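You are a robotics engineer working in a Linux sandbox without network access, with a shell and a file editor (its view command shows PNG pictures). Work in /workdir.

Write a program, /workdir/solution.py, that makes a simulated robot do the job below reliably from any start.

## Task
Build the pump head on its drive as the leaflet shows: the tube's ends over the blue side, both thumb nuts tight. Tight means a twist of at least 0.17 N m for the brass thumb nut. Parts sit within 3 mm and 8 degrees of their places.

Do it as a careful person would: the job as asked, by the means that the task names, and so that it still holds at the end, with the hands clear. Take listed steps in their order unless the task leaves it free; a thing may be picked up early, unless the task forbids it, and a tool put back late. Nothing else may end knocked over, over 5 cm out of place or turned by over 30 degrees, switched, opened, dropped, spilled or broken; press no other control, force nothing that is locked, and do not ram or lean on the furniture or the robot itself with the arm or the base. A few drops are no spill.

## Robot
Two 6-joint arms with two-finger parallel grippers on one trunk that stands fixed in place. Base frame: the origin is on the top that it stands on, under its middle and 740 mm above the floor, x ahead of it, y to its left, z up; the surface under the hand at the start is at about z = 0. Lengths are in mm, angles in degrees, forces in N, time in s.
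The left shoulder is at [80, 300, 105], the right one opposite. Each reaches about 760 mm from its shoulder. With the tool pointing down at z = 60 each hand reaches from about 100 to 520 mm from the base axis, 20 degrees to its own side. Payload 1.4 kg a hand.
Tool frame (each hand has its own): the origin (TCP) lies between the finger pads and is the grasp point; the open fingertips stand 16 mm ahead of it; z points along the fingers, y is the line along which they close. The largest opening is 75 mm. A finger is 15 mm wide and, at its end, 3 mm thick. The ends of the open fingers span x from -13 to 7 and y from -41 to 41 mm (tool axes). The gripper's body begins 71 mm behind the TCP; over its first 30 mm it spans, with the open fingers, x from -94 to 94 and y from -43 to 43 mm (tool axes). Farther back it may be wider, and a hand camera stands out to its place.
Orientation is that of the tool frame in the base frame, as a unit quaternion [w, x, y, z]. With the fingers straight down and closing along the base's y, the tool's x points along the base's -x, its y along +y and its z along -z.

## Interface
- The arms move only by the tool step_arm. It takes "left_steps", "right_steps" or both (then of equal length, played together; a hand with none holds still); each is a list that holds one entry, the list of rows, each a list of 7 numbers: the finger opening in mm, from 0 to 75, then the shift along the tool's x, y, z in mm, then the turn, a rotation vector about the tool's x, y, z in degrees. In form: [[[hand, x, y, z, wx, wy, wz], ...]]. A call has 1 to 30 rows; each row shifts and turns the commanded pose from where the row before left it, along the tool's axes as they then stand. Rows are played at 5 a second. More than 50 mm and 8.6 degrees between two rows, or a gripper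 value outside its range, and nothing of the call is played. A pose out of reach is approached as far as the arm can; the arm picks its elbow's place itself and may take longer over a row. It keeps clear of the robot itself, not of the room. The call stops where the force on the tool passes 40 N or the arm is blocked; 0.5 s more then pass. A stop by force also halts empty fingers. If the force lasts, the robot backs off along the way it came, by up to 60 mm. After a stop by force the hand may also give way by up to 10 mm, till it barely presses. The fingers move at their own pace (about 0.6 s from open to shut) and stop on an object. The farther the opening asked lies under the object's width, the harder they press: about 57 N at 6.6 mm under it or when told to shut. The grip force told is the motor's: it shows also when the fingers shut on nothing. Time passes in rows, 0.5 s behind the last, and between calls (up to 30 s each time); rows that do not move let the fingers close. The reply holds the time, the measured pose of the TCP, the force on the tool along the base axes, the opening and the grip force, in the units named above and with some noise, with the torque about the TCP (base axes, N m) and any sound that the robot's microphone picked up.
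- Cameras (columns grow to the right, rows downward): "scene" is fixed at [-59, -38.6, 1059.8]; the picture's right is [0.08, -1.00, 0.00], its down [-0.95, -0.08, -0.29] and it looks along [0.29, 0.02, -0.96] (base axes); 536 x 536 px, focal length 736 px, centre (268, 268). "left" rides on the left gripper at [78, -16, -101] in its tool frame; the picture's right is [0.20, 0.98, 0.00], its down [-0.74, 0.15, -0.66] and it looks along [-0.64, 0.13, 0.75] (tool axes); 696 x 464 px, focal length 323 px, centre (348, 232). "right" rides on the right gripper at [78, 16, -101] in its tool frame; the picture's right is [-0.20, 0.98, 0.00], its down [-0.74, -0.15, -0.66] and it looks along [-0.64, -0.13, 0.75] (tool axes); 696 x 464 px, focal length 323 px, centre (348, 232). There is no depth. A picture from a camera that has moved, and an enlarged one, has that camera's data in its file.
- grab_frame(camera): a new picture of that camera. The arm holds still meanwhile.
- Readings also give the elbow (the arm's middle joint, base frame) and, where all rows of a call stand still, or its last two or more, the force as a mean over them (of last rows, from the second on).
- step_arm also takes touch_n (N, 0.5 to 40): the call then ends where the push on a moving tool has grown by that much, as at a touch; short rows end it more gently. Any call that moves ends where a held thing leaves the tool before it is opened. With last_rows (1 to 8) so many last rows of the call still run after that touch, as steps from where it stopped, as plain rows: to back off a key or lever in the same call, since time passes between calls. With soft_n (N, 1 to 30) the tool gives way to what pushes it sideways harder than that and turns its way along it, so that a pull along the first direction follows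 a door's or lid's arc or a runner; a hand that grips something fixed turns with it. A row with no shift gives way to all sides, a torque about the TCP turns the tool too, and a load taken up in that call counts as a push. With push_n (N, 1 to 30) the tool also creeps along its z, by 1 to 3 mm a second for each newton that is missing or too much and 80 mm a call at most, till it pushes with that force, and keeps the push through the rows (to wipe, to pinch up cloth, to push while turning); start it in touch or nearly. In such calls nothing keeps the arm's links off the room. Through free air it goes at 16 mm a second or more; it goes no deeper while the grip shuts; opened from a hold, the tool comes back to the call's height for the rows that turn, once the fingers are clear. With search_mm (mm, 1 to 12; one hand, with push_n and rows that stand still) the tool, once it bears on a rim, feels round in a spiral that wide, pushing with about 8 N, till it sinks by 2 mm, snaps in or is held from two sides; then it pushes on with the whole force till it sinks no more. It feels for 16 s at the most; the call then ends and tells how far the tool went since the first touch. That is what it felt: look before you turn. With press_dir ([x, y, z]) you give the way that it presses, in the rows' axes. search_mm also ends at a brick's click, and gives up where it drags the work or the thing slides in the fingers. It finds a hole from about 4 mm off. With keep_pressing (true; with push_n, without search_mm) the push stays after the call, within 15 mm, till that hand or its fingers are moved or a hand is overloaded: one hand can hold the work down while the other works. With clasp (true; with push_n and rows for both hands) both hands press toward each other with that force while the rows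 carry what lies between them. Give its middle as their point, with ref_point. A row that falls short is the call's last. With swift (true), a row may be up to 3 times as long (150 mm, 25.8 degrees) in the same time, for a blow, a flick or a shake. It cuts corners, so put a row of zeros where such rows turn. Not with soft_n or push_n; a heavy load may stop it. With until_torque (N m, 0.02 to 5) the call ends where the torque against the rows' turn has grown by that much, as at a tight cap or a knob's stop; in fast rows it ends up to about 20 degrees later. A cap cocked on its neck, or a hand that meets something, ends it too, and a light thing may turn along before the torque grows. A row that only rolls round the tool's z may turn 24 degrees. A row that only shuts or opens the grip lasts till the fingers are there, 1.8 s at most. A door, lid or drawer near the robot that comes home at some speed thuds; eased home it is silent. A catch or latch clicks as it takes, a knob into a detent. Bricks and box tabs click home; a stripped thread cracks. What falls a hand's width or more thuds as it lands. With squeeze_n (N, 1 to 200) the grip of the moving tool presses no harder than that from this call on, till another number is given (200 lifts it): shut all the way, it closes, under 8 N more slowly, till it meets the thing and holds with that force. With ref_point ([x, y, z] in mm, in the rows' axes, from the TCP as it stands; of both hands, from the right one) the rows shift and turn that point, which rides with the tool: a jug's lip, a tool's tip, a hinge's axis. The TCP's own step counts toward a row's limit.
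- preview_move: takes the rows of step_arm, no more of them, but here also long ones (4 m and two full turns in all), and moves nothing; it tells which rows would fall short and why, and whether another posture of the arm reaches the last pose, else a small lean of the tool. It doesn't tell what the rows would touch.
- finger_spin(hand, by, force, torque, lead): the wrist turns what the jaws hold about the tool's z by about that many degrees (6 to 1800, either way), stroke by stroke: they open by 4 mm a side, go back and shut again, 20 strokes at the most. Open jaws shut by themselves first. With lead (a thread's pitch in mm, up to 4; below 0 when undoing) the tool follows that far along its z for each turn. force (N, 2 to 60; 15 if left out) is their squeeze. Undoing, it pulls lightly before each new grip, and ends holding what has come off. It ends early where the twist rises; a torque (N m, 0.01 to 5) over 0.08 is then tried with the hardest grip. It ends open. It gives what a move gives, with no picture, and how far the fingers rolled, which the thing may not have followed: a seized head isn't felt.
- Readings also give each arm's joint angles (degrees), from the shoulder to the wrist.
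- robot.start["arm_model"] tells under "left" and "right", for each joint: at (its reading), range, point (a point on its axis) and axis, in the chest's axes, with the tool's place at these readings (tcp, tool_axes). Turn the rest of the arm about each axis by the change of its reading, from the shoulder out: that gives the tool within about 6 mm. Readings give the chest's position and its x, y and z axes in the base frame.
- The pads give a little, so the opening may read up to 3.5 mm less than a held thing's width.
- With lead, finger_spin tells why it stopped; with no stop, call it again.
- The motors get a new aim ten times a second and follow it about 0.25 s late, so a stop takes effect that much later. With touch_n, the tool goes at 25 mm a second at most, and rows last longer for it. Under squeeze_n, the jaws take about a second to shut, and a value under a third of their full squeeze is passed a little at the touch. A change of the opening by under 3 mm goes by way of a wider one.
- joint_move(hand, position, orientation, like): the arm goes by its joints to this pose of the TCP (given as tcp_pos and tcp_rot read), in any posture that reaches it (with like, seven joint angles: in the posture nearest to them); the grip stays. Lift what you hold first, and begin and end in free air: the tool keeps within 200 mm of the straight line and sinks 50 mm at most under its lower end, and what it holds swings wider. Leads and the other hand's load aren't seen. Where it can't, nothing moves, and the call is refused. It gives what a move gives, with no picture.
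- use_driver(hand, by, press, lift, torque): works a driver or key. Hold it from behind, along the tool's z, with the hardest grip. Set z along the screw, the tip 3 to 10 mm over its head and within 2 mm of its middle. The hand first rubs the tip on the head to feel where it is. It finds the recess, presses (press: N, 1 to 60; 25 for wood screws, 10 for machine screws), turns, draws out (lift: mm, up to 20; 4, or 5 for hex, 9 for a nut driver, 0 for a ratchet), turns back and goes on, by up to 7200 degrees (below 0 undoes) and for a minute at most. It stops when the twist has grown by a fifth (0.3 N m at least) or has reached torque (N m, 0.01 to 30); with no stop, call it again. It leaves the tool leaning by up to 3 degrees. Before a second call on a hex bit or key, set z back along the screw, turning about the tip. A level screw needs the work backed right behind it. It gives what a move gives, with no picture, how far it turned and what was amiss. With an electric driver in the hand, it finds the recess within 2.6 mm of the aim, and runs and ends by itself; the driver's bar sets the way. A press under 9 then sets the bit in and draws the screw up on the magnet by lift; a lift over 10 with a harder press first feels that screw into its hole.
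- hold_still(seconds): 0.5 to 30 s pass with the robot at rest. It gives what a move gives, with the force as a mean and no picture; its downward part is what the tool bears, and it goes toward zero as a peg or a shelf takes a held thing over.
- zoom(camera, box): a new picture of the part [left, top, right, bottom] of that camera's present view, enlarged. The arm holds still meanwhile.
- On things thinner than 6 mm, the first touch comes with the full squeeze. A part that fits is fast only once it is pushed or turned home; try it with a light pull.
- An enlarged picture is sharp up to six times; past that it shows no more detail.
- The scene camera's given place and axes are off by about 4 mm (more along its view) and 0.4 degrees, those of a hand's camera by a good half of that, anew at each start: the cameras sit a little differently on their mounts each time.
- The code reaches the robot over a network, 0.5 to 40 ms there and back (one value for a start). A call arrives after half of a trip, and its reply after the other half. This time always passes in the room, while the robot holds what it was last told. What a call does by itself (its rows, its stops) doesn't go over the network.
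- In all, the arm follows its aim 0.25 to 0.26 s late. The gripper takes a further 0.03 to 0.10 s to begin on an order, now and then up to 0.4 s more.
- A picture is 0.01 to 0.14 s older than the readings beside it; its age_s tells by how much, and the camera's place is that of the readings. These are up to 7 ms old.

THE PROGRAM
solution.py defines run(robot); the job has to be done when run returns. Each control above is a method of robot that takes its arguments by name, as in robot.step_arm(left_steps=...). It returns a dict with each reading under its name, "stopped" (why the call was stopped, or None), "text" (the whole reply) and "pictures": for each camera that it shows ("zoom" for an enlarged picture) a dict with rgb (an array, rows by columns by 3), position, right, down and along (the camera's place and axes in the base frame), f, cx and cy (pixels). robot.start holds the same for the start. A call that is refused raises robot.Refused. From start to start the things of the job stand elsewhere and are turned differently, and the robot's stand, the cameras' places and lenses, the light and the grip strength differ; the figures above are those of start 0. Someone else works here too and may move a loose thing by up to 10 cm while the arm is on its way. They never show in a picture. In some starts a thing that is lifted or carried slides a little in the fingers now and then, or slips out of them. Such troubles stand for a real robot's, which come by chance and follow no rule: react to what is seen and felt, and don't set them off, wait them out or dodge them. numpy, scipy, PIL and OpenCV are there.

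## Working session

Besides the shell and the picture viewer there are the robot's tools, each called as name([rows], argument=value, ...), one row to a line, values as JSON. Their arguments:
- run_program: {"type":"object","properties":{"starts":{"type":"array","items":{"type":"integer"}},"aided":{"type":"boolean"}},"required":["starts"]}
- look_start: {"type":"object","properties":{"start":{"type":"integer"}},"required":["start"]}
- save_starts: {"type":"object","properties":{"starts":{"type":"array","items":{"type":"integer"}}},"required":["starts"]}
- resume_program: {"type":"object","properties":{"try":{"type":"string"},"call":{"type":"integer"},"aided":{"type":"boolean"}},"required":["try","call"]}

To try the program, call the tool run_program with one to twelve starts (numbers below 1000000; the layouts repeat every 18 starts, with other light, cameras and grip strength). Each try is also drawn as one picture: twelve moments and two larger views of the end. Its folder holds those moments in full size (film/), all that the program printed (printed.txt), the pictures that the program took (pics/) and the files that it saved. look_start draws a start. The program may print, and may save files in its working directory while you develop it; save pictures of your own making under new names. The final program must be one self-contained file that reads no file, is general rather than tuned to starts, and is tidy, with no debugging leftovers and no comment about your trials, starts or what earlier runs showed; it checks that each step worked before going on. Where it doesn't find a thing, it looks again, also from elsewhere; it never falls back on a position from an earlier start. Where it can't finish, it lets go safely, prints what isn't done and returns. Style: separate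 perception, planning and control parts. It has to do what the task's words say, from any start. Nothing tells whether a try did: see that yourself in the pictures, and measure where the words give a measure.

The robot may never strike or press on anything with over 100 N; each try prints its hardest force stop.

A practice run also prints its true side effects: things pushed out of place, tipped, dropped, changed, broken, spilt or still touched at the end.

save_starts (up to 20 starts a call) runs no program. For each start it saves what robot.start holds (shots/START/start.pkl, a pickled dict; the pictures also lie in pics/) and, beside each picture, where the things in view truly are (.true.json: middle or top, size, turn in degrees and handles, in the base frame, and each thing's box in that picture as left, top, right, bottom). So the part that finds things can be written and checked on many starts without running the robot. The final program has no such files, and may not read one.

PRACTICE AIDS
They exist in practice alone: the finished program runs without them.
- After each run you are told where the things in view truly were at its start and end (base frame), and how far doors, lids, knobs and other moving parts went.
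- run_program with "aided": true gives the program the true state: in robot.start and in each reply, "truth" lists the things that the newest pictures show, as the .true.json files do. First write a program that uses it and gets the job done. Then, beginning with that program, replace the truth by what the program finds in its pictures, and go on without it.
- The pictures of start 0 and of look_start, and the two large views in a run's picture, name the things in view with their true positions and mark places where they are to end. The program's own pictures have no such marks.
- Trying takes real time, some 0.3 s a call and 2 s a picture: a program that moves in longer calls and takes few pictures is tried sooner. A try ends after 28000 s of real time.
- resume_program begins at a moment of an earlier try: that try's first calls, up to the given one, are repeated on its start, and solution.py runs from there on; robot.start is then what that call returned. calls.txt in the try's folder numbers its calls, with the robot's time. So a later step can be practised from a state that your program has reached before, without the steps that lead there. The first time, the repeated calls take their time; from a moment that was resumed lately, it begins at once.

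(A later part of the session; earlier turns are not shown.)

```bash
cd /workdir; cat src/d_fit.py; cat src/k_arm.py
```

```text
# ---------------------------------------------------------------- perception: pictures and model fitting

class View:
    """A picture with its camera, whose axes may be off by the doubt, in degrees."""

    def __init__(self, picture, balance=(1.0, 1.0, 1.0), frame=None, doubt=0.5):
        self.rgb = np.asarray(picture["rgb"], np.float32) * np.float32(balance)
        if frame is None:
            u, _, vt = np.linalg.svd(np.array([picture[k] for k in ("right", "down", "along")], float).T)
            frame = pose(picture["position"], u @ vt)
        self.frame, self.doubt = frame, doubt
        self.f, self.centre = picture["f"], np.array([picture["cx"], picture["cy"]])
        self.size = np.array(self.rgb.shape[1::-1])
        self.smoothed = {}

    @property
    def eye(self):
        return self.frame[:3, 3]

    def project(self, points):
        local = apply(inv(self.frame), points)
        return self.centre + self.f * local[..., :2] / np.maximum(local[..., 2:], 1e-3)

    def on_level(self, pixels, z):
        """Where the rays through the pixels meet the level plane at height z."""
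        flat = (np.asarray(pixels, float) - self.centre) / self.f
        rays = np.concatenate([flat, np.ones_like(flat[..., :1])], -1) @ self.frame[:3, :3].T
        return self.eye + rays * (z - self.eye[2]) / np.minimum(rays[..., 2:], -1e-3)

    def scale(self, point):
        """Pixels to a millimetre at a point."""
        return self.f / max((point - self.eye) @ self.frame[:3, 2], 1.0)

    def contains(self, pixels, border=0.0):
        return ((pixels > border) & (pixels < self.size - border)).all(-1)

    def cropped(self, points, border, scale):
        """The part of the picture around the points, shrunk to so many pixels a millimetre at the most."""
        pixels, here = self.project(points), self.scale(points.mean(0))
        low = np.clip(pixels.min(0) - border * here, 0, self.size - 16).astype(int)
        high = np.clip(pixels.max(0) + border * here, low + 16, self.size).astype(int)
        step = max(1, round(here / scale))
        w, h = (high - low) // step
        rgb = self.rgb[low[1]:low[1] + h * step, low[0]:low[0] + w * step]
        cx, cy = (self.centre - low) / step
        return View(dict(rgb=cv2.resize(rgb, (w, h), interpolation=cv2.INTER_AREA), f=self.f / step, cx=cx, cy=cy), frame=self.frame)

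    def sample(self, pixels, blur=0.7):
        if blur not in self.smoothed:
            self.smoothed[blur] = cv2.GaussianBlur(self.rgb, (0, 0), blur)
        grid = (pixels - 0.5).astype(np.float32).reshape(pixels.shape[0], -1, 2)
        found = cv2.remap(self.smoothed[blur], grid, None, cv2.INTER_LINEAR, borderMode=cv2.BORDER_REPLICATE)
        return found.reshape(*pixels.shape[:-1], 3)


def screened(points, eye, screens, extra=0.0):
    """Which points are hidden from the eye; a screen is a solid, its pose, and by how much it is taken larger."""
    hidden = np.zeros(len(points), bool)
    for solid, place, grown in screens:
        hidden |= solid.hides(apply(inv(place), points), apply(inv(place), eye), grown + extra)
    return hidden


class Samples:
    """The points on a model's edges that one view shows, with the edges' normals in the picture."""

    def __init__(self, view, model, frame, screens=()):
        eye = apply(inv(frame), view.eye)
        seen = [edge.seen_from(eye) for edge in model.edges]
        group = np.concatenate([np.full(len(s[0]), i) for i, s in enumerate(seen)])
        points, tangents, outward = (np.vstack(column) for column in zip(*seen))
        world = apply(frame, points)
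        pixels = view.project(world)
        sunk = np.array([edge.sunk for edge in model.edges])[group, None]
        facing = ~model.solid.hides(points + sunk * UP, eye, -0.35)
        shown = view.contains(pixels, 3) & facing & ~screened(world, view.eye, screens)
        self.share = shown.sum() / max(facing.sum(), 1)
        self.points, self.group, self.pixels = points[shown], group[shown], pixels[shown]
        along = unit(view.project(apply(frame, self.points + 0.1 * tangents[shown])) - self.pixels)
        out = view.project(apply(frame, self.points + 0.1 * outward[shown])) - self.pixels
        self.normals = along[:, ::-1] * [1, -1]
        self.normals *= np.where((self.normals * out).sum(1) < 0, -1, 1)[:, None]
        self.looks = np.array([edge.look for edge in model.edges])[self.group]
        self.weights = np.array([edge.weight for edge in model.edges])[self.group]

    def thinned(self, cell):
        """The weights, lowered where many samples fall into one cell of the picture."""
        _, cells, counts = np.unique(np.floor(self.pixels / cell) @ [1, 1e4], return_inverse=True, return_counts=True)
        return self.weights * np.minimum(2 / counts[cells], 1)


def edge_strength(change, looks):
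    """How well a change of colour, taken outward across edges, agrees with their looks."""
    grey = change.mean(-1, keepdims=True)
    anyway = np.sqrt(grey[..., 0] ** 2 + 2 * ((change - grey) ** 2).sum(-1))
    return np.where(looks.any(-1), -(change * looks).sum(-1), anyway)


def find_edges(view, samples, reach):
    """For each sample, the offset in pixels of the best edge within reach, and how clear that edge is."""
    pitch = max(0.5, reach / 12)
    offsets = np.arange(-math.ceil(reach / pitch) - 2, math.ceil(reach / pitch) + 3) * pitch
    along = samples.normals[:, ::-1] * [1, -1]
    grid = (samples.pixels[:, None, None] + offsets[:, None, None] * samples.normals[:, None, None]
            + np.array([-1.5, 0, 1.5])[:, None] * max(1.0, pitch) * along[:, None, None])
    profile = view.sample(grid, max(0.7, round(pitch * 2) / 2)).mean(2)
    change = (profile[:, 2:] - profile[:, :-2]) / (2 * pitch) * max(1.0, pitch)
    strength = edge_strength(change, samples.looks[:, None])
    before, middle, after = strength[:, :-2], strength[:, 1:-1], strength[:, 2:]
    offsets = offsets[2:-2]
    merit = np.sqrt(np.maximum(middle, 0)) * (middle >= before) * (middle > after) * np.exp(-0.7 * (offsets / reach) ** 2)
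    rows, best = np.arange(len(merit)), merit.argmax(1)
    a, b, c = before[rows, best], middle[rows, best], after[rows, best]
    clear = np.clip((b - 0.8) / 3.0, 0, 1) * (merit[rows, best] > 0)
    return offsets[best] + pitch * np.clip(0.5 * (a - c) / np.minimum(a - 2 * b + c, -1e-6), -1, 1), clear


def nudged(frame, step, pivot):
    """The frame shifted and turned about a pivot, by six numbers in its own axes."""
    turn = rot(step[3:])
    return frame @ pose(pivot + step[:3] - turn @ pivot, turn)


def offset_between(frame, other, pivot):
    relative = inv(frame) @ other
    return np.concatenate([apply(relative, pivot) - pivot, rotvec(relative)])


def slopes(view, frame, samples, pivot):
    """Pixels that each sample moves along its normal for a millimetre or degree of the model."""
    to_camera = inv(view.frame) @ frame
    local = apply(to_camera, samples.points)
    pull = np.concatenate([samples.normals, -(samples.normals * local[:, :2]).sum(1, keepdims=True) / local[:, 2:]], 1)
    pull = (pull * view.f / local[:, 2:]) @ to_camera[:3, :3]
    return np.hstack([pull, np.radians(np.cross(samples.points - pivot, pull))])


class Fit:
    """A model's pose; the share tells how much of it is in view, the score how much of that was found there."""

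    def __init__(self, frame, score=0.0, share=0.0):
        self.frame, self.score, self.share = frame, score, share

    def __lt__(self, other):
        return self.score < other.score


def support(slope, weights, hit):
    """The share of the edges that were found, halfway between its mean and its value in the worst direction."""
    across = unit(slope)
    found, expected = (across.T @ (across * w[:, None]) + np.eye(2) * pad for w, pad in ((weights * hit, 1), (weights, 2)))
    return (np.linalg.eigvals(np.linalg.solve(expected, found)).real.min() + (hit * weights).sum() / weights.sum()) / 2


def refine(view, model, frame, spread, reach, screens=()):
    """Pulls a model onto the edges within reach of it; spread is how far each way it is likely to lie off."""
    fit, pivot = Fit(frame), UP * model.height * 0.6
    stiffness = np.diag(1.0 / np.square(spread))
    for reach in [reach * 0.6 ** i for i in range(12) if reach * 0.6 ** i > 0.3] + [0.3, 0.3]:
        samples = Samples(view, model, fit.frame, screens)
        if not len(samples.points):
            return Fit(frame)
        scale = view.scale(apply(fit.frame, pivot))
        span, noise = max(reach * scale, 2.0), max(0.12 * scale, 0.8)
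        offsets, clear = find_edges(view, samples, span)
        slope = slopes(view, fit.frame, samples, pivot)
        drift, step = offset_between(frame, fit.frame, pivot), np.zeros(6)
        for _ in range(5):
            miss = offsets - slope @ step
            trust = samples.weights * clear / (1 + (3 * miss / span) ** 2) ** 2 / max(noise, span / 6) ** 2 / 4
            step = np.linalg.solve(slope.T @ (slope * trust[:, None]) + stiffness, slope.T @ (trust * offsets) - stiffness @ drift)
        hit = clear * (np.abs(offsets - slope @ step) < 1.5 * noise)
        fit = Fit(nudged(fit.frame, step, pivot), support(slope[:, :2], samples.thinned(2 * scale), hit), samples.share)
    return fit


def sweep(view, model, frames, reach, grain, screens, keep=4):
    """Slides the model across the picture from each of the poses, and gives the best few places."""
    pivot = UP * model.height * 0.6
    scale = view.scale(apply(frames[len(frames) // 2], pivot))
    cell = max(1.0, scale * grain)
    small = cv2.resize(cv2.GaussianBlur(view.rgb, (0, 0), 0.6 * cell), None, fx=1 / cell, fy=1 / cell)
    n = int(reach * scale / cell) + 1
    gradient = np.stack([cv2.Sobel(small, -1, 1, 0), cv2.Sobel(small, -1, 0, 1)], -1) / 8
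    norms = {look: np.hypot(*(edge_strength(gradient[..., i], np.array(look)) for i in (0, 1))) + 1.5
             for look in {edge.look for edge in model.edges}}
    maps, found = {}, []
    for frame in frames:
        samples = Samples(view, model, frame, screens)
        if len(samples.points) < 12:
            continue
        total = np.zeros((2 * n + 1, 2 * n + 1), np.float32)
        sectors = np.round(np.arctan2(samples.normals[:, 1], samples.normals[:, 0]) / (np.pi / 8)).astype(int) % 16
        alike = np.cos((sectors[:, None] - sectors) * np.pi / 8) ** 8 @ samples.weights
        weights = samples.thinned(2 * scale) * np.sqrt(alike.mean() / alike)
        for (x, y), sector, group, weight in zip((samples.pixels / cell).astype(int), sectors, samples.group, weights):
            look = model.edges[group].look
            if (look, sector) not in maps:
                across = gradient @ np.float32([math.cos(sector * np.pi / 8), math.sin(sector * np.pi / 8)])
                agree = np.maximum(edge_strength(across, np.array(look)), 0) / norms[look]
                maps[look, sector] = np.pad(np.float32(agree ** 3), n + 1, constant_values=0.1)
            total += weight * maps[look, sector][y + 1:y + 2 * n + 2, x + 1:x + 2 * n + 2]
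        total = cv2.GaussianBlur(total, (0, 0), 0.6) / (weights.sum() + 10)
        for y, x in np.argwhere((total == cv2.dilate(total, np.ones((5, 5)))) & (total > 0.8 * total.max())):
            shift = view.frame[:3, :2] @ (np.array([x - n, y - n]) * cell / view.scale(apply(frame, pivot)))
            found.append((total[y, x], shifted(frame, shift)))
    return sorted(found, key=lambda item: -item[0])[:keep]


def variants(frame, view, turns=(0,), depths=(0,)):
    """A pose turned about its own axis and shifted along the line of sight."""
    ray = unit(frame[:3, 3] - view.eye)
    return [shifted(frame @ pose(yaw=turn), ray * depth) for turn in turns for depth in depths]


def centred(frame, tool):
    """The pose of a round part put halfway between the fingers, with its y along theirs."""
    hold = inv(tool) @ frame
    axis = unit(hold[:3, 2] * [1, 0, 1])
    return tool @ pose(hold[:3, 3] * [1, 0, 1], np.column_stack([np.cross([0, 1, 0], axis), [0, 1, 0], axis]))


def match(view, model, guesses, reach, spread, screens=()):
    """Finds a model within so many millimetres of any of the guessed poses."""
    grain = np.clip(model.radius / 16, 0.7, max(2.0, reach / 7))
    places = sweep(view, model, guesses, reach, grain, screens)
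    fits = [refine(view, model, frame, spread, max(3.0, 1.5 * grain), screens) for _, frame in places]
    return max(fits, default=Fit(guesses[0]))


def hunt(view, model, guesses, reach, spread, screens, good=0.82, hopeless=0.0, rounds=8):
    """Matches a model, and while the fit is not good, again from poses scattered round that fit or round the guesses.

    Things seldom lie on their sides, so such a fit loses some of its score.
    """
    best = match(view, model, guesses, reach, spread, screens)
    dice, pivot = np.random.default_rng(0), UP * model.height * 0.6
    for count in range(rounds):
        if not hopeless <= best.score < good - 0.03 * count:
            break
        afresh = count % 2
        centres = dice.choice(guesses if afresh else [best.frame], 20)
        scattered = [nudged(centre, dice.normal(size=6) * spread * 0.7, pivot) for centre in centres]
        best = max(best, match(view, model, scattered, reach if afresh else min(reach, 20), spread, screens))
    return Fit(best.frame, best.score - 0.08 * (tilt_of(best.frame) > 45), best.share)


# ---------------------------------------------------------------- control: one arm

class Setback(Exception):
    """A step did not work; the job looks again and tries anew."""


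class Arm:
    """Moves one arm to true tool poses, making up for the friction and the bias of its joints."""

    FRICTION = np.array([0.25, 0.7, 0.7, 0.35, 0.35, 0.3])
    BIAS_SPREAD = np.array([3.0] * 6 + [4.0] * 3)
    SIDES = np.array([1, 1, 1, -1, 1, 1])
    SHOULDER, TRIMMING = np.eye(6)[1], [0, 1, 3, 5]

    def __init__(self, robot, hand):
        self.robot, self.hand = robot, hand
        model = robot.start["arm_model"][hand], np.array(robot.start["chest position"])
        self.as_read, self.kinematics = Kinematics(*model), Kinematics(*model)
        self.opening = 75.0
        self.read(robot.start)
        self.aim = self.joints
        self.lag, self.way = np.zeros(6), np.zeros(6)

    def read(self, reply):
        w, *xyz = reply[self.hand + "_tcp_rot"]
        joints = self.as_read.inverse(pose(reply[self.hand + "_tcp_pos"], Rotation.from_quat([*xyz, w]).as_matrix()))
        told = np.delete(reply[self.hand + "_joint angles"], 2)
        self.joints = joints if np.abs(joints - told).max() < 1.0 else told
        self.width = reply[self.hand + "_grip_width"]
        self.reply = reply
        if reply["stopped"]:
            self.aim = self.joints
        return reply["stopped"]

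    @property
    def tool(self):
        return self.kinematics.forward(self.joints)

    @property
    def screen(self):
        return hand_solid(round(self.width)), self.tool, 1.2

    def correct(self, true_tool):
        """Takes the likeliest bias with which the present readings mean this pose."""
        for _ in range(3):
            miss = np.concatenate([true_tool[:3, 3] - self.tool[:3, 3], rotvec(true_tool @ inv(self.tool))])
            slope = np.hstack([self.kinematics.jacobian(self.joints), np.eye(6, 3)])
            gain = (slope * self.BIAS_SPREAD ** 2).T
            self.kinematics.bias = gain @ np.linalg.solve(slope @ gain + 1e-3 * np.eye(6), miss + slope @ self.kinematics.bias)

    def posture(self, tool):
        joints = self.kinematics.inverse(tool)
        if self.kinematics.margin(joints) < -2.0:
            raise Setback("a pose is out of reach")
        return joints

    def play(self, postures, openings=None, **options):
        """Plays one row for each posture; gives why the arm stopped early, or None."""
        postures = np.clip(postures, *(self.as_read.limits + [0.3, -0.3]).T)
        rows = [(joints, opening) for a, b, opening in zip([self.aim, *postures], postures, openings or itertools.repeat(self.opening))
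                for joints in self.rows_through([a, b], 48.0, 8.4)]
        for start in range(0, len(rows), 30):
            steps = []
            for joints, self.opening in rows[start:start + 30]:
                step = inv(self.as_read.forward(self.aim)) @ self.as_read.forward(joints)
                steps.append([float(v) for v in (self.opening, *step[:3, 3], *rotvec(step))])
                self.aim = joints
            if self.read(self.robot.step_arm(**{self.hand + "_steps": [steps]}, **options)):
                return self.reply["stopped"]
        return None

    def rows_through(self, stops, shift=40.0, turn=8.0):
        """Postures along straight lines in joint space, with the tool at most so far apart."""
        rows = []
        for a, b in zip(stops, stops[1:]):
            probe = [self.as_read.forward(q) for q in np.linspace(a, b, 13)]
            steps = [inv(p) @ q for p, q in zip(probe, probe[1:])]
            longest = max(max(np.linalg.norm(s[:3, 3]) / shift, np.linalg.norm(rotvec(s)) / turn) for s in steps)
            rows += list(np.linspace(a, b, math.ceil(12 * longest + 1e-6) + 1)[1:])
        return rows

    def jump(self, joints):
        """Goes by the joints to a posture, which also makes the commanded pose known again."""
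        self.aim = np.clip(joints, *(self.as_read.limits + [1.0, -1.0]).T)
        frame = self.as_read.forward(self.aim)
        x, y, z, w = Rotation.from_matrix(frame[:3, :3]).as_quat().tolist()
        try:
            self.read(self.robot.joint_move(hand=self.hand, position=frame[:3, 3].tolist(), orientation=[w, x, y, z],
                                            like=np.insert(self.aim, 2, 0).tolist()))
        except self.robot.Refused as refusal:
            self.aim = self.joints
            raise Setback(f"the {self.hand} arm cannot go there: {refusal}") from None

    def follow(self, stops):
        """Goes through free air along postures."""
        rows = self.rows_through([self.aim, *stops])
        self.way = np.zeros(6)
        if self.play(rows + rows[-1:]):
            raise Setback(f"the {self.hand} arm was stopped on its way: {self.reply['stopped']}")
        if np.abs(self.joints - stops[-1]).max() > 4.0:
            self.jump(stops[-1])

    def grip(self, opening, **options):
        return self.play([self.aim] * 2, [opening] * 2, **options)

    def line_to(self, goal, step):
        """Rows that take the tool straight from its aim to a pose, leading by the lag."""
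        start = self.kinematics.forward(self.aim - self.lag)
        shift, turn = goal[:3, 3] - start[:3, 3], rotvec(goal @ inv(start))
        count = math.ceil(max(np.linalg.norm(shift) / step, np.linalg.norm(turn) / 4.0) + 1e-6)
        frames = [shifted(turned(start, turn * s, start[:3, 3]), shift * s) for s in np.arange(1, count + 1) / count]
        return [self.posture(eased(self.kinematics, frame, margin=-1.0)) + self.lag for frame in frames]

    def slide(self, goal, step=4.0, **options):
        rows = self.line_to(goal, step)
        self.way = np.zeros(6)
        return self.play(rows + rows[-1:], **options)

    def relax(self):
        """Takes back the command to where the arm is, so that it presses no more."""
        self.lag, self.way = np.zeros(6), np.zeros(6)
        rows = self.rows_through([self.aim, self.joints])
        self.play(rows + rows[-1:])

    def approach(self, aim, chosen):
        """Backs the chosen joints off and brings them to an aim, each always from the same side."""
        friction = np.maximum(self.FRICTION, self.SHOULDER * np.minimum(self.lag, 1.4))
        before = aim - chosen * self.way * (2 * friction + 0.3)
        if self.play(self.rows_through([self.aim, before], 15.0, 5.0) + [before, (before + aim) / 2, aim, aim]):
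            raise Setback(f"the {self.hand} arm met something: {self.reply['stopped']}")

    def settle(self, goal, tolerance, tries, point=(0, 0, 16), radius=0.0):
        """Brings a point of the tool onto its goal, and trims each way of missing it with one joint alone."""
        target = self.posture(goal)
        if not self.way.any() or np.abs(self.joints - target).max() > 1.2:
            self.lag, self.way = (self.lag if self.way.any() else self.SIDES * self.FRICTION), self.SIDES
            self.approach(target + self.lag, np.ones(6))
        for _ in range(tries):
            slope = self.kinematics.jacobian(self.joints)
            slope[:3] += np.radians(np.cross(slope[3:].T, self.tool[:3, :3] @ point)).T
            slope = slope[np.ix_([0, 1, 2, 5], self.TRIMMING)]
            miss = [*(apply(goal, point) - apply(self.tool, point)), rotvec(goal @ inv(self.tool))[2]]
            change = np.linalg.solve(slope, miss)
            wrong = np.abs(change) * np.linalg.norm(slope * [[1], [1], [0.25], [math.radians(radius)]], axis=0) > tolerance
            if not wrong.any():
                break
            chosen, step = np.zeros(6), np.zeros(6)
            chosen[self.TRIMMING], step[self.TRIMMING] = wrong, change * wrong
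            self.approach(self.aim + 0.8 * step, chosen)
        self.lag = self.aim - self.joints

    def dip(self, depth):
        """Lowers the tool by the shoulder alone, so that the other joints stay exactly as they are."""
        step = self.SHOULDER / -self.kinematics.jacobian(self.joints)[2, 1]
        start = np.where(step, np.maximum(self.aim, self.joints + self.FRICTION), self.aim)
        self.lag, goal = start - self.joints, self.tool[2, 3] - depth
        stopped = self.play([start + step * depth * share for share in (0.2, 0.4, 0.6, 0.8, 1, 1)])
        short = self.tool[2, 3] - goal
        if short > 2.5 and not stopped:
            self.play([self.aim + step * min(short, 8) * share for share in (0.5, 1, 1)])

    def lower(self, goal):
        """Slides down to a pose; gives how far the tool stays above it."""
        if not self.slide(goal) and self.tool[2, 3] - goal[2, 3] > 2.0:
            self.dip(min(self.tool[2, 3] - goal[2, 3], 6))
        return self.tool[2, 3] - goal[2, 3]
```

View /workdir/tmp/a.png

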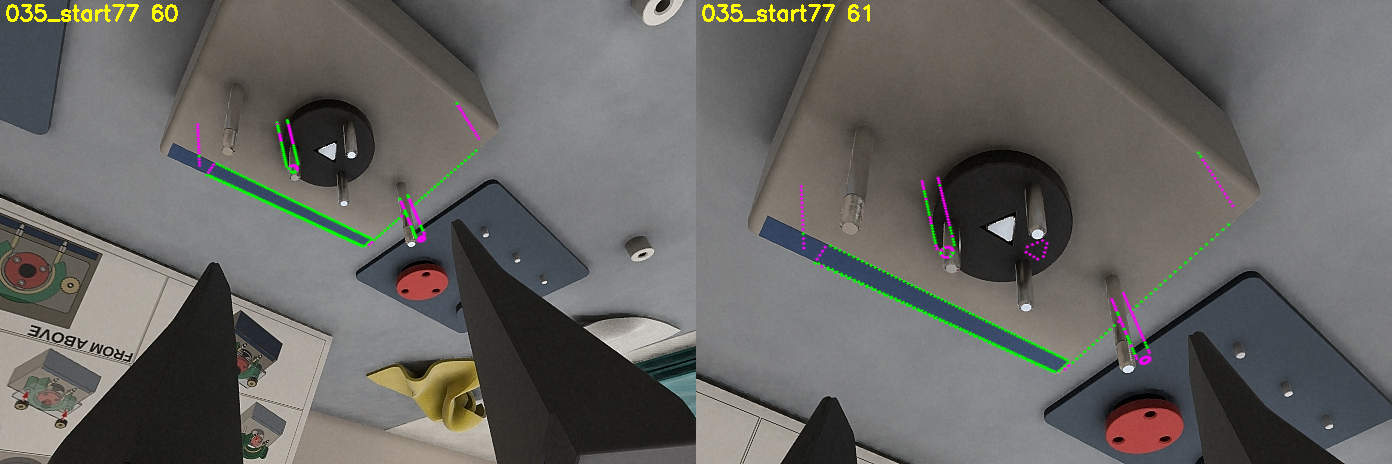

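```bash
cd /workdir; sed -n 70,125p runs/035_start77/trace.txt | cut -c1-200; cat tmp/fits.py
```

```text
  37    62s       l see_held -> hold [-0.8  -0.09 17.66] axis [ -0.09   0.23 -57.3 ] width 48.3
  37    62s       l see_work -> [0.0 -2.1 72.2] y-120.2 t1.1 lag [ 0.08  0.47  0.34 -0.08 -0.1   0.3 ] F [0.3, 0.1, 0.9] T [-0.02, 0.02, 0.02]
  38    65s       l slide -> miss [-0.52  0.02  0.66] F [0.8, 0.9, 0.9] T [0.04, 0.04, -0.02]
  40    68s       l settle -> miss [-0.05  0.15 -2.26] rot [ 0.11 -0.35 -0.12]
  41    68s         refine drive s0.96 v0.7 pic41 moved [-0.4  0.8  0.2  0.   0.2 -0. ]
  41    68s       l see_drive -> bias [-2.24  1.06 -0.9   1.09 -0.21  0.13  1.2  -0.2   0.69]
  42    68s         refine rotor s0.78 v0.9 pic42 moved [-0.  -0.   0.1  0.   0.   0. ]
  42    68s       l see_held -> hold [-0.76 -0.08 17.6 ] axis [ -0.09   0.23 -57.3 ] width 48.3
  42    68s       l see_work -> [0.5 -0.9 9.6] y-120.1 t0.4 lag [0.12 0.23 0.04 0.21 0.05 0.29] F [0.4, 0.7, -0.1] T [0.01, 0.03, -0.02]
  48    77s       l settle -> miss [ 0.32 -0.95 -1.41] rot [ 0.32 -0.8  -0.2 ]
  50    79s         refine drive s0.95 v0.7 pic50 moved [ 0.4  0.4 -0.1  0.1  0.1 -0. ]
  50    79s       l see_drive -> bias [-2.18  1.13 -1.03  1.12 -0.06  0.24  1.26 -0.33  0.71]
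  51    79s         refine rotor s0.83 v0.9 pic51 moved [ 0.   0.  -0.1  0.  -0.  -0. ]
  51    79s       l see_held -> hold [-0.78 -0.08 17.65] axis [ -0.06   0.22 -57.3 ] width 48.3
  51    79s       l see_work -> [-0.2 0.2 0.3] y-120.2 t1.6 lag [ 0.05  0.6   0.03 -0.1  -0.07  0.13] F [-1.2, 1.1, 1.9] T [0.02, -0.09, -0.03]
  51    79s     l sink ([305.9 69.3 56.9] y-20.7 t0.0)
  51    79s     l release ()
  54    83s       l slide -> miss [ 0.47 -0.04 -5.73] F [-0.1, 0.9, -1.3] T [-0.01, -0.01, -0.01]
  55    83s       refine drive s0.93 v0.8 pic55 moved [ 0.6  0.1  0.4  0.1 -0.2 -0. ]
  55    83s     l see_drive -> bias [-2.16  0.98 -0.76  0.77 -0.11  0.26  1.1  -0.22  0.67]
  56    83s       refine rotor s0.88 v0.9 pic56 moved [ 0.1 -0.5 -0.3 -0.1  0.  -0.3]
  56    83s     l see_placed -> rotor[-0.5 0.2 57.7] y-120.3 t0.1
  56    83s  mount (seat[ 0. 18.  8.])
  56    83s    plan (seat[ 0. 18.  8.])
  56    83s      choose -> 1.0 4.6 lean 0
  56    83s      choose -> -1.0 5.0 lean 20
  56    83s      choose -> 1.0 4.6 lean 0
  56    83s      choose -> -1.0 4.3 lean 15
  56    83s      choose -> 1.0 4.6 lean 0
  56    83s      choose -> -1.0 inf 
  56    83s    plan -> (right roller[205.0 23.9 -0.3] y-0.0 t1.1 seat[ 0. 18.  8.]) cpu 39
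  57    88s   l travel -> q [ -7. -29. 100.  82.  91.   1.] at [232. 329. 238.]
  57    88s   r meet_drive ()
  58    91s     r travel -> q [56. 28. 55. 85. 90. -0.] at [275.  24. 187.]
  59    91s       match fingertips s0.90 v1.0 pic59 moved [ 1.6 -0.  -3.3 -0.  -0.   0. ]
  60    91s       hunt drive s0.74 v1.0 pic60 moved [ 11.9  -7.7 -30.1  -3.4   9.   -5.1]
  60    91s     r see_drive -> bias [ -8.51  -5.91   3.15   0.27 -12.09 -10.99   0.98  -7.9   -3.62]
  61    91s       refine drive s0.67 v1.0 pic61 moved [-2.9  1.9  2.5 -0.2 -0.1  0.2]
  61    91s       hunt drive s0.67 v1.0 pic61 moved [-2.9  1.9  2.5 -0.2 -0.1  0.2]
  61    91s     r see_drive -> bias [ -8.39  -5.2    2.8    0.02 -12.05 -10.68   1.19  -7.41  -3.31]
  61    91s   r pick (roller[205.0 23.9 -0.3] y-0.0 t1.1 seat[ 0. 18.  8.])
  61    91s      choose -> -1.0 4.2 lean 15
  62    96s     r travel -> q [ 74.  21.  96.  51.  95. -12.] at [204.  22.  63.]
  63    96s       hunt roller s0.80 v1.0 pic63 moved [ 21.4 -35.7  11.9   2.8   8.3   2.7]
  64    96s       refine roller s0.88 v1.0 pic64 moved [-0.1  0.   0.1  1.  -0.4 -0. ]
  64    96s       match housing board s0.00 v0.0 pic63 moved [-0.  0. -0. -0.  0. -3.]
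  64    96s     r see_loose -> roller[225.9 -8.9 -0.2] y-0.1 t9.5
  64    96s      choose -> -1.0 85.9 lean 20
  65    99s     r slide -> miss [-1.39 -0.72 -3.05] F [-0.1, 1.8, -0.1] T [-0.02, 0.0, -0.05]
  66   101s     r settle -> miss [-1.94 -1.65 -3.03] rot [-0.15  0.22  0.15]
  67   101s       refine roller s0.13 v1.0 pic67 moved [-0.3 -0.1 -0.1 -0.7  0.1  0. ]
  67   101s       hunt roller s0.80 v0.8 pic67 moved [-9.7  2.7  9.8  4.7 -1.4  4.8]
  69   104s     r settle -> miss [ 0.17 -0.65 -0.93] rot [-0.62  0.43 -0.16]
  70   106s     r slide -> miss [-0.33  0.37  0.74] F [0.9, 0.2, 0.6] T [-0.01, 0.01, 0.02]
  70   106s     r lower -> 0.7
  72   109s     r slide -> miss [ -2.45  -3.05 -10.45] F [-0.6, -1.2, -1.4] T [0.04, 0.07, 0.06]
# usage: fits.py run:call,call,... [run:call...] [scale]
exec(open('/workdir/tmp/dev.py').read())
ALL={m.name:m for m in (*BOARDS,*PARTS,DRIVE,LEAFLET,FINGERTIPS)}
def path(run): return run if '/' in run else 'runs/'+run.replace('_','_start') if 'start' not in run else 'runs/'+run
def view_of(run,call,cam=None,balance=1):
    run=path(run)
    if '021_' in run: call-=sum(int(l.split()[0])<=call for l in open(run+'/trace.txt') if 'REFUSED' in l)
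    cs=[int(l.split()[0]) for l in open(run+'/calls.txt') if l.split()[-1] in ('zoom','grab_frame')]
    fs=sorted((f for f in glob.glob(f'{run}/pics/*.png') if '/000_' not in f),key=lambda f:int(f.split('/')[-1].split('_')[0]))
    if len(fs)<len(cs):
        import os
        if os.path.exists(run+'/offset'): cs=[c-int(open(run+'/offset').read()) for c in cs[-len(fs):]]
    f=fs[cs.index(call)][:-4]
    return View(load(f),balance,cam)
def entries(run): return pickle.load(open(path(run)+'/fits.pkl','rb'))
def scr(e): return [(Solid(p),f,g) for p,f,g in e['screens']]
def model_of(e): return DRIVE_WITH_TRACK if e.get('track') else ALL[e['model']]
def entry(run,call,model=None):
    e=[e for e in entries(run) if e['call']==call and model in (None,e['model'])][-1]
    return e,view_of(run,call,e['cam'],e['balance'])
def scan_view(run,call):
    d=pickle.load(open(f'{path(run)}/scan{call}.pkl','rb'))
    v=View(dict(rgb=cv2.imread(f'{path(run)}/scan{call}.jpg')[...,::-1],f=d['f'],cx=d['centre'][0],cy=d['centre'][1]),frame=d['frame'],doubt=d['doubt'])
    known=[Thing(ALL[n],f) for n,f,m in d['known']]
    for t,(n,f,m) in zip(known,d['known']): t.mounted=m
    return v,known,scr(d)
if __name__=='__main__' and len(sys.argv)>1 and ':' in sys.argv[1]:
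    ims=[];scale=None
    for a in sys.argv[1:]:
        if ':' not in a: scale=float(a);continue
        run,calls=a.split(':');L=entries(run)
        for c in map(int,calls.split(',')):
            es={}
            for e in L:
                if e['call']==c:
                    k=e['model']+str(np.round(e['guess'][:2,3]/30))
                    if k not in es or e['score']>=es[k]['score']: es[k]=e
            if not es: v=view_of(run,c);im=draw(v,[])
            else:
                e=list(es.values())[0];v=view_of(run,c,e['cam'],e['balance'])
                im=None
                for e in es.values():
                    v.frame=e['cam'];im=draw(v,[(model_of(e),e['frame'],scr(e))],1,im)
            cv2.putText(im,f'{run} {c}',(5,20),0,.7,(255,255,0),2);ims.append(im)
    sheet(ims,2 if len(ims)<7 else 3,'tmp/a.png',scale)
```

```bash
cd /workdir; cat src/c_models.py; cat src/b_shapes.py | sed -n 1,170p
```

```text
DECK = 58.0
STUD_TOP = DECK + 46
STUDS = [(-54.0, 0.0), (54.0, 0.0)]
PINS = [tuple(p[:2]) for p in around(18.0, 0, start=90, end=450, count=3)]


def triangle(radius, z):
    return around(radius, z, start=90, end=450, count=3)


def drive_model():
    edges = polygon(rectangle(-70, 70, -57.1, -47.1, DECK + 0.1), BLUE, 1.5)
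    corners = np.array(rectangle(-70.5, 70.5, -55.4, 55.4, DECK - 4.5))
    for a, b in zip(corners, np.roll(corners, -1, 0)):
        edges.append(Outline(a, b, 4.5, ANY, facing=np.cross(unit(b - a), UP) + UP, step=3.0))
        edges.append(Outline(a, [*a[:2], 8], 4.5, ANY, 0.5, facing=np.sign(a * [1, 1, 0]), step=3.0))
    for centre in STUDS:
        edges += [upright(3, DECK + 4, STUD_TOP - 2, ANY, centre, step=1.5), ring(2.05, STUD_TOP, ANY, centre, 0.3)]
    edges += polygon(triangle(6.9, DECK + 7.5), ANY, 0.3, trim=1.5)
    body = np.vstack([block((-74.5, 74.5), (-59.5, 59.5), (0, DECK - 4)), block((-71, 71), (-56, 56), (0, DECK))])
    shaft = np.vstack([triangle(7.5, DECK), triangle(6.5, DECK + 7)])
    return Model("drive", [body, shaft] + [cylinder(3, DECK, STUD_TOP - 1, c, 8) for c in STUDS], edges)


def rotor_model():
    edges = [ring(25, 7.6, ANY), ring(25, 0.5, DARK), upright(25, 0.5, 7.5, DARK)]
    edges += polygon(triangle(8.66, 8), ANY, step=1.0)
    for centre in PINS:
        edges += [upright(3, 10, 28, ANY, centre, step=1.5), ring(1.8, 31, ANY, centre, 0.4)]
    return Model("rotor", [cylinder(25, 0, 7.7)] + [cylinder(3, 8, 29.5, c, 8) for c in PINS], edges, 120.0, 31.0)


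def roller_model():
    edges = [ring(9.53, 15.4, ANY, weight=0.8, step=1.0), ring(9.0, 16, ANY, step=1.0),
             ring(9.53, 0.55, ANY, weight=0.5, step=1.0), upright(9.53, 1, 15, ANY, step=1.0),
             ring(3.28, 14.8, ANY, weight=0.8, step=0.7, sunk=1.0), ring(4.35, 16, ANY, weight=0.5, step=0.7),
             ring(3.28, 1.2, ANY, weight=0.8, step=0.7, sunk=-1.0), ring(4.35, 0, ANY, weight=0.5, step=0.7)]
    return Model("roller", [np.vstack([cylinder(9.5, 0, 15.4), around(9.0, 16)])], edges, 0.0)


def disc_model():
    edges = [ring(25, 7.5, RED), ring(25, 0.45, RED), upright(25, 0.5, 7.5, RED)]
    for centre in PINS:
        edges += [ring(3.4, 7, ANY, centre, sunk=1.3), ring(4.45, 8, ANY, centre, 0.4)]
    return Model("disc", [cylinder(25, 0, 7.6)], edges, 120.0, 8.0)


def track_model():
    arc = dict(start=-40.0, end=220.0)
    edges = [ring(44.6, 34, ANY, **arc), ring(32.5, 34, ANY, **arc), ring(44.6, 0, GREEN, weight=0.5, **arc)]
    for angle in arc.values():
        a, b = (around(r, 34, start=angle, end=angle, count=1)[0] for r in (33.5, 43.5))
        edges.append(line(a, b, (0, -1, 0), ANY))
    for centre in STUDS:
        edges += [ring(10, 34, ANY, centre), ring(3.4, 34, DARK, centre), upright(10, 1, 33, ANY, centre, 0.5)]
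    steps = np.linspace(*arc.values(), 14)
    pieces = [np.vstack([around(r, z, start=a, end=b, count=2) for r in (33, 44.6) for z in (0, 34)])
              for a, b in zip(steps, steps[1:])]
    pieces += [cylinder(10, 0, 34, c, 12) for c in STUDS]
    pieces += [block((x - 4, x + 4), (-59, -22), (12, 20)) for x in (-27, 27)]
    return Model("track", pieces, edges)


def cover_model():
    edges = [side for z in (0, 5) for side in polygon(rectangle(-66, 66, -40, 40, z), ANY, step=3.0, trim=5)]
    edges += [ring(10, 21.5, ANY, step=1.5), ring(10, 11, DARK, step=1.5), upright(10, 11, 21.5, DARK)]
    edges += [ring(3.5, 5, ANY, centre, 0.5) for centre in STUDS]
    return Model("cover", [block((-66, 66), (-40, 40), (0, 5)), cylinder(10, 10, 22)], edges, 180.0, 23.0)


def nut_model():
    edges = [knurl(11.4, 12.5, 15, ANY), knurl(11.4, 12.5, 4, ANY, 0.5), ring(3.3, 15, ANY, weight=0.4, step=0.7),
             ring(3.3, 0, ANY, weight=0.4, step=0.7)]
    return Model("nut", [cylinder(11.8, 4, 15), cylinder(7, 0, 4, count=8)], edges, 18.0)


def board_model(name, x, y, pieces, edges):
    edges = edges + polygon(rectangle(-x, x, -y, y, 6), ANY, 0.5, step=5.0, trim=10)
    edges += polygon(rectangle(-x, x, -y, y, 0), DARK, step=5.0, trim=10)
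    return Model(name, [block((-x, x), (-y, y), (0, 6))] + pieces, edges)


def rotor_board_model():
    stands, pegs = [(-48, 33), (48, 33)], [(-55, -43), (0, -43), (55, -43)]
    return board_model("rotor board", 95, 80, [cylinder(20, 6, 14, c, 12) for c in stands]
                       + [cylinder(3, 6, 15, c, 6) for c in pegs],
                       [ring(20, 14, ANY, c, 0.3, step=5.0) for c in stands] + [ring(2.5, 15, LIGHT, c, 0.2) for c in pegs])


def housing_board_model():
    return board_model("housing board", 100, 125, [block((x - 4, x + 4), (40, 110), (6, 16)) for x in (-30, 30)],
                       [side for x in (-30, 30) for side in polygon(rectangle(x - 4, x + 4, 40, 110, 16), ANY, 0.3, 4.0)])


def leaflet_model():
    corners = np.array([[-210, -96, 0], [210, -96, 0], [210, 50, 265], [-210, 50, 265]], float)
    edges = [line(a, b, a + b - 2 * corners.mean(0), look, step=6.0)
             for a, b, look in zip(corners, np.roll(corners, -1, 0), (LIGHT, ANY, ANY, ANY))]
    return Model("leaflet", [np.vstack([corners, block((-210, 210), (96,), (0,))])], edges)


def fingertips_model():
    edges = []
    for s in (1, -1):
        y = 37.5 * s
        edges += [line((6, y, 16), (-3.3, y, 16), UP, DARK, step=0.8), line((-5.3, y, 14.9), (-22.3, y, -5), (-1, 0, 0), DARK),
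                  line((7, y + 0.5 * s, 16), (7, y + 2.3 * s, 16), UP, DARK),
                  line((7, y + 2.97 * s, 14.9), (7, y + 6.26 * s, -4.9), (0, s, 0), DARK, step=1.5)]
    return Model("fingertips", [block((-30, -29), (-1, 1), (-70, -69))], edges, height=1.0)


FINGERTIPS, BOARDS = fingertips_model(), (rotor_board_model(), housing_board_model())
DRIVE, ROTOR, ROLLER, DISC = drive_model(), rotor_model(), roller_model(), disc_model()
TRACK, COVER, NUT = track_model(), cover_model(), nut_model()
DRIVE_WITH_TRACK = Model("drive", DRIVE.solid.pieces + [piece + UP * DECK for piece in TRACK.solid.pieces],
                         DRIVE.edges + [Raised(edge, DECK, 0.7) for edge in TRACK.edges], height=DRIVE.height)
PARTS = (ROTOR, ROLLER, DISC, TRACK, COVER, NUT)
KNOB = Solid(COVER.solid.pieces[1:])
LEAFLET = leaflet_model()


def finger_pieces(side, opening):
    """A finger as stacked wedges; each level is its z, how far it reaches back along x, and its thickness."""
    levels = [(16, -4.5, 2.9), (-6, -23.5, 6.6), (-35, -52, 20), (-50, -98, 26), (-70, -98, 26)]
    rims = [block((back, 7), (side * opening / 2, side * (opening / 2 + thick)), (z,)) for z, back, thick in levels]
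    return [np.vstack(pair) for pair in zip(rims, rims[1:])]


@functools.lru_cache(maxsize=None)
def hand_solid(opening):
    return Solid(finger_pieces(1, opening) + finger_pieces(-1, opening)
                 + [block((-94, 7), (-43, 43), (-86, -60)), cylinder(30, -200, -86, (-44, 0), 8)])


class Thing:
    """A model at its place in the base frame."""

    def __init__(self, model, frame):
        self.model, self.frame = model, frame
        self.mounted = False

    @property
    def corners(self):
        return apply(self.frame, self.model.corners)

    @property
    def middle(self):
        return apply(self.frame, UP * self.model.height / 2)

    @property
    def lying(self):
        return tilt_of(self.frame) > 45

    @property
    def screen(self):
        return KNOB if self.model is COVER else self.model.solid, self.frame, 0.3

    @property
    def obstacle(self):
        """The solid to keep clear of, with its pose; the leaflet is only seen from afar and gets more room."""
        return self.model.solid, self.frame @ pose([0, -15 * (self.model is LEAFLET), 0])

    def distance(self, point, reach=40.0):
        return self.model.solid.distance(apply(inv(self.frame), [point]), reach)[0]

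    def least_turned(self, frame):
        """Among the poses that look like the given one, the one that is least turned from the thing's own."""
        change = inv(self.frame) @ frame
        turn = yaw_of(change) if tilt_of(change) < 20 else 0.0
        return frame @ pose(yaw=math.remainder(turn, self.model.period or 1e-3) - turn)

    def repeats(self, other):
        """Whether the two are of one kind and take up the same room."""
        return self.model is other.model and np.linalg.norm(self.middle - other.middle) < 1.5 * self.model.radius

    def may_be(self, other, view):
        """Whether the two are alike and lie on nearly one line of sight."""
        alike = self.model is other.model or {self.model, other.model} == set(BOARDS)
        aside = np.linalg.norm(np.cross(other.middle - self.middle, unit(self.middle - view.eye)))
        return alike and aside < min(self.model.radius, 60) + 8 * view.doubt


# ---------------------------------------------------------------- shapes

def around(radius, z, centre=(0, 0), start=0.0, end=360.0, count=16):
    angles = np.radians(np.linspace(start, end, count, endpoint=end - start < 360))
    return np.stack([centre[0] + radius * np.cos(angles), centre[1] + radius * np.sin(angles),
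                     np.full(count, float(z))], -1)


def cylinder(radius, low, high, centre=(0, 0), count=16):
    return np.vstack([around(radius, z, centre, count=count) for z in (low, high)])


def block(xs, ys, zs):
    return np.array([[x, y, z] for x in xs for y in ys for z in zs], float)


class Solid:
    """A union of convex pieces, each given by its corners."""

    def __init__(self, pieces):
        self.pieces = [np.asarray(piece, float) for piece in pieces]
        planes = [np.unique(ConvexHull(piece).equations.round(5), axis=0) for piece in self.pieces]
        self.starts = np.cumsum([0] + [len(p) for p in planes[:-1]])
        self.planes = np.vstack(planes)
        corners = np.vstack(self.pieces)
        self.low, self.high = corners.min(0), corners.max(0)

    def distance(self, points, reach=40.0):
        """Signed distance of points, never too large, and cut off at the reach."""
        out = np.full(points.shape[:-1], reach)
        near = ((points > self.low - reach) & (points < self.high + reach)).all(-1)
        if near.any():
            heights = points[near] @ self.planes[:, :3].T + self.planes[:, 3]
            out[near] = np.minimum(np.maximum.reduceat(heights, self.starts, 1).min(1), reach)
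        return out

    def gaps(self, points, reach):
        """For each piece, the distance of the nearest point, cut off at the reach."""
        near = points[((points > self.low - reach) & (points < self.high + reach)).all(-1)]
        heights = near @ self.planes[:, :3].T + self.planes[:, 3]
        return np.maximum.reduceat(heights, self.starts, 1).min(0, initial=reach)

    def hides(self, points, eye, grown):
        """Which points the solid, grown by so many millimetres, hides from the eye."""
        height = points @ self.planes[:, :3].T + self.planes[:, 3] - grown
        rate = (eye - points) @ self.planes[:, :3].T
        cross = -height / np.where(np.abs(rate) < 1e-9, 1e-9, rate)
        enter = np.maximum.reduceat(np.where(rate <= -1e-9, cross, 0.0), self.starts, 1)
        leave = np.minimum.reduceat(np.where(rate > -1e-9, cross, 1.0), self.starts, 1)
        return (np.maximum(enter, 0) < np.minimum(leave, 1)).any(1)

    def cloud(self, step):
        """Points on the surface, about a step apart."""
        points = []
        for piece in self.pieces:
            for triangle in piece[ConvexHull(piece).simplices]:
                n = int(np.linalg.norm(triangle - np.roll(triangle, 1, 0), axis=1).max() / step * 1.5) + 1
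                i, j = np.triu_indices(n + 1)
                points.append(np.stack([i, j - i, n - j], 1) @ triangle / n)
        points = np.vstack(self.pieces + points)
        return points[np.unique(np.floor(points / step), axis=0, return_index=True)[1]]


# What an edge looks like: the colour mix that is higher on its inner side. ANY takes every step in colour.
ANY = (0.0, 0.0, 0.0)
LIGHT = (0.33, 0.34, 0.33)
DARK = (-0.33, -0.34, -0.33)
RED = (0.7, -0.35, -0.35)
GREEN = (-0.7, 0.8, -0.1)
BLUE = (-0.8, 0.0, 0.5)


class Edge:
    """A fixed edge: points along it, and at each the way toward its outer side."""

    def __init__(self, points, tangents, outward, look, weight, sunk=0.0):
        self.points, self.tangents, self.outward = np.broadcast_arrays(points, unit(tangents), outward)
        self.look, self.weight, self.sunk = look, weight, sunk

    def seen_from(self, eye):
        return self.points, self.tangents, self.outward


class Outline(Edge):
    """Where the view grazes a round rod; for a rounded corner, only on the quarter that faces the given way."""

    def __init__(self, start, end, radius, look, weight=1.0, facing=None, step=2.0):
        axis = line(start, end, UP, look, weight, step)
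        super().__init__(axis.points, axis.tangents, axis.outward, look, weight)
        self.radius, self.facing = radius, facing

    def seen_from(self, eye):
        axis = self.tangents[0]
        toward = eye - self.points[0]
        toward = toward - axis * (toward @ axis)
        sine = min(self.radius / max(np.linalg.norm(toward), 1e-6), 1.0)
        normals = [unit(toward) * sine + side * math.sqrt(1 - sine * sine) * np.cross(axis, unit(toward))
                   for side in (1, -1)]
        normals = [n for n in normals if sine < 0.9 and (self.facing is None or n @ unit(self.facing) > 0.7)]
        outward = np.repeat(np.reshape(normals, (-1, 3)), len(self.points), 0)
        points = np.tile(self.points, (len(normals), 1)) + self.radius * outward
        return points, np.broadcast_to(axis, points.shape), outward


class Raised:
    """An edge of a part that stands so high on the thing that carries it."""

    def __init__(self, edge, height, weight):
        self.edge, self.shift = edge, UP * height
        self.look, self.weight, self.sunk = edge.look, edge.weight * weight, edge.sunk

    def seen_from(self, eye):
        points, tangents, outward = self.edge.seen_from(eye - self.shift)
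        return points + self.shift, tangents, outward


def line(start, end, outward, look, weight=1.0, step=2.0):
    start, end = np.array(start, float), np.array(end, float)
    count = max(3, int(np.linalg.norm(end - start) / step))
    share = (np.arange(count)[:, None] + 0.5) / count
    return Edge(start + share * (end - start), end - start, np.array(outward, float), look, weight)


def ring(radius, z, look, centre=(0, 0), weight=1.0, start=0.0, end=360.0, step=2.0, sunk=0.0):
    count = max(20, int(radius * math.radians(end - start) / step))
    points = around(radius, z, centre, start, end, count)
    outward = unit(points - [*centre, z])
    return Edge(points, np.cross(UP, outward), outward, look, weight, sunk)


def polygon(corners, look, weight=1.0, step=2.0, trim=0.5):
    """The sides of a level polygon whose corners run counterclockwise."""
    corners = np.array(corners, float)
    return [line(a + trim * unit(b - a), b - trim * unit(b - a), np.cross(unit(b - a), UP), look, weight, step)
            for a, b in zip(corners, np.roll(corners, -1, 0))]


def knurl(root, tip, z, look, weight=1.0, teeth=20, foot=6.5, crest=2.3):
    """The toothed outline of a knurled rim; foot and crest are a tooth's half widths in degrees."""
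    corners = np.array([around(r, z, start=360 * i / teeth + a, end=360 * i / teeth + a, count=1)[0] for i in range(teeth)
                        for r, a in ((root, -foot), (tip, -crest), (tip, crest), (root, foot))])
    sides = np.roll(corners, -1, 0) - corners
    return Edge(corners + sides / 2, sides, np.cross(unit(sides), UP), look, weight)


def rectangle(x0, x1, y0, y1, z):
    return [[x0, y0, z], [x1, y0, z], [x1, y1, z], [x0, y1, z]]


def upright(radius, low, high, look, centre=(0, 0), weight=1.0, step=2.0):
    return Outline([*centre, low], [*centre, high], radius, look, weight, step=step)


class Model:
    """A thing's shape in its own frame (origin under its middle), with the edges that a camera can follow."""

    def __init__(self, name, pieces, edges, period=360.0, height=None):
        self.name, self.solid, self.edges, self.period = name, Solid(pieces), edges, period
        self.height = height or self.solid.high[2]
        self.corners = np.vstack(pieces)
        self.radius = np.linalg.norm(self.corners[:, :2], axis=1).max()

    def cloud(self):
        return self.solid.cloud(max(6.0, self.radius / 6))
```

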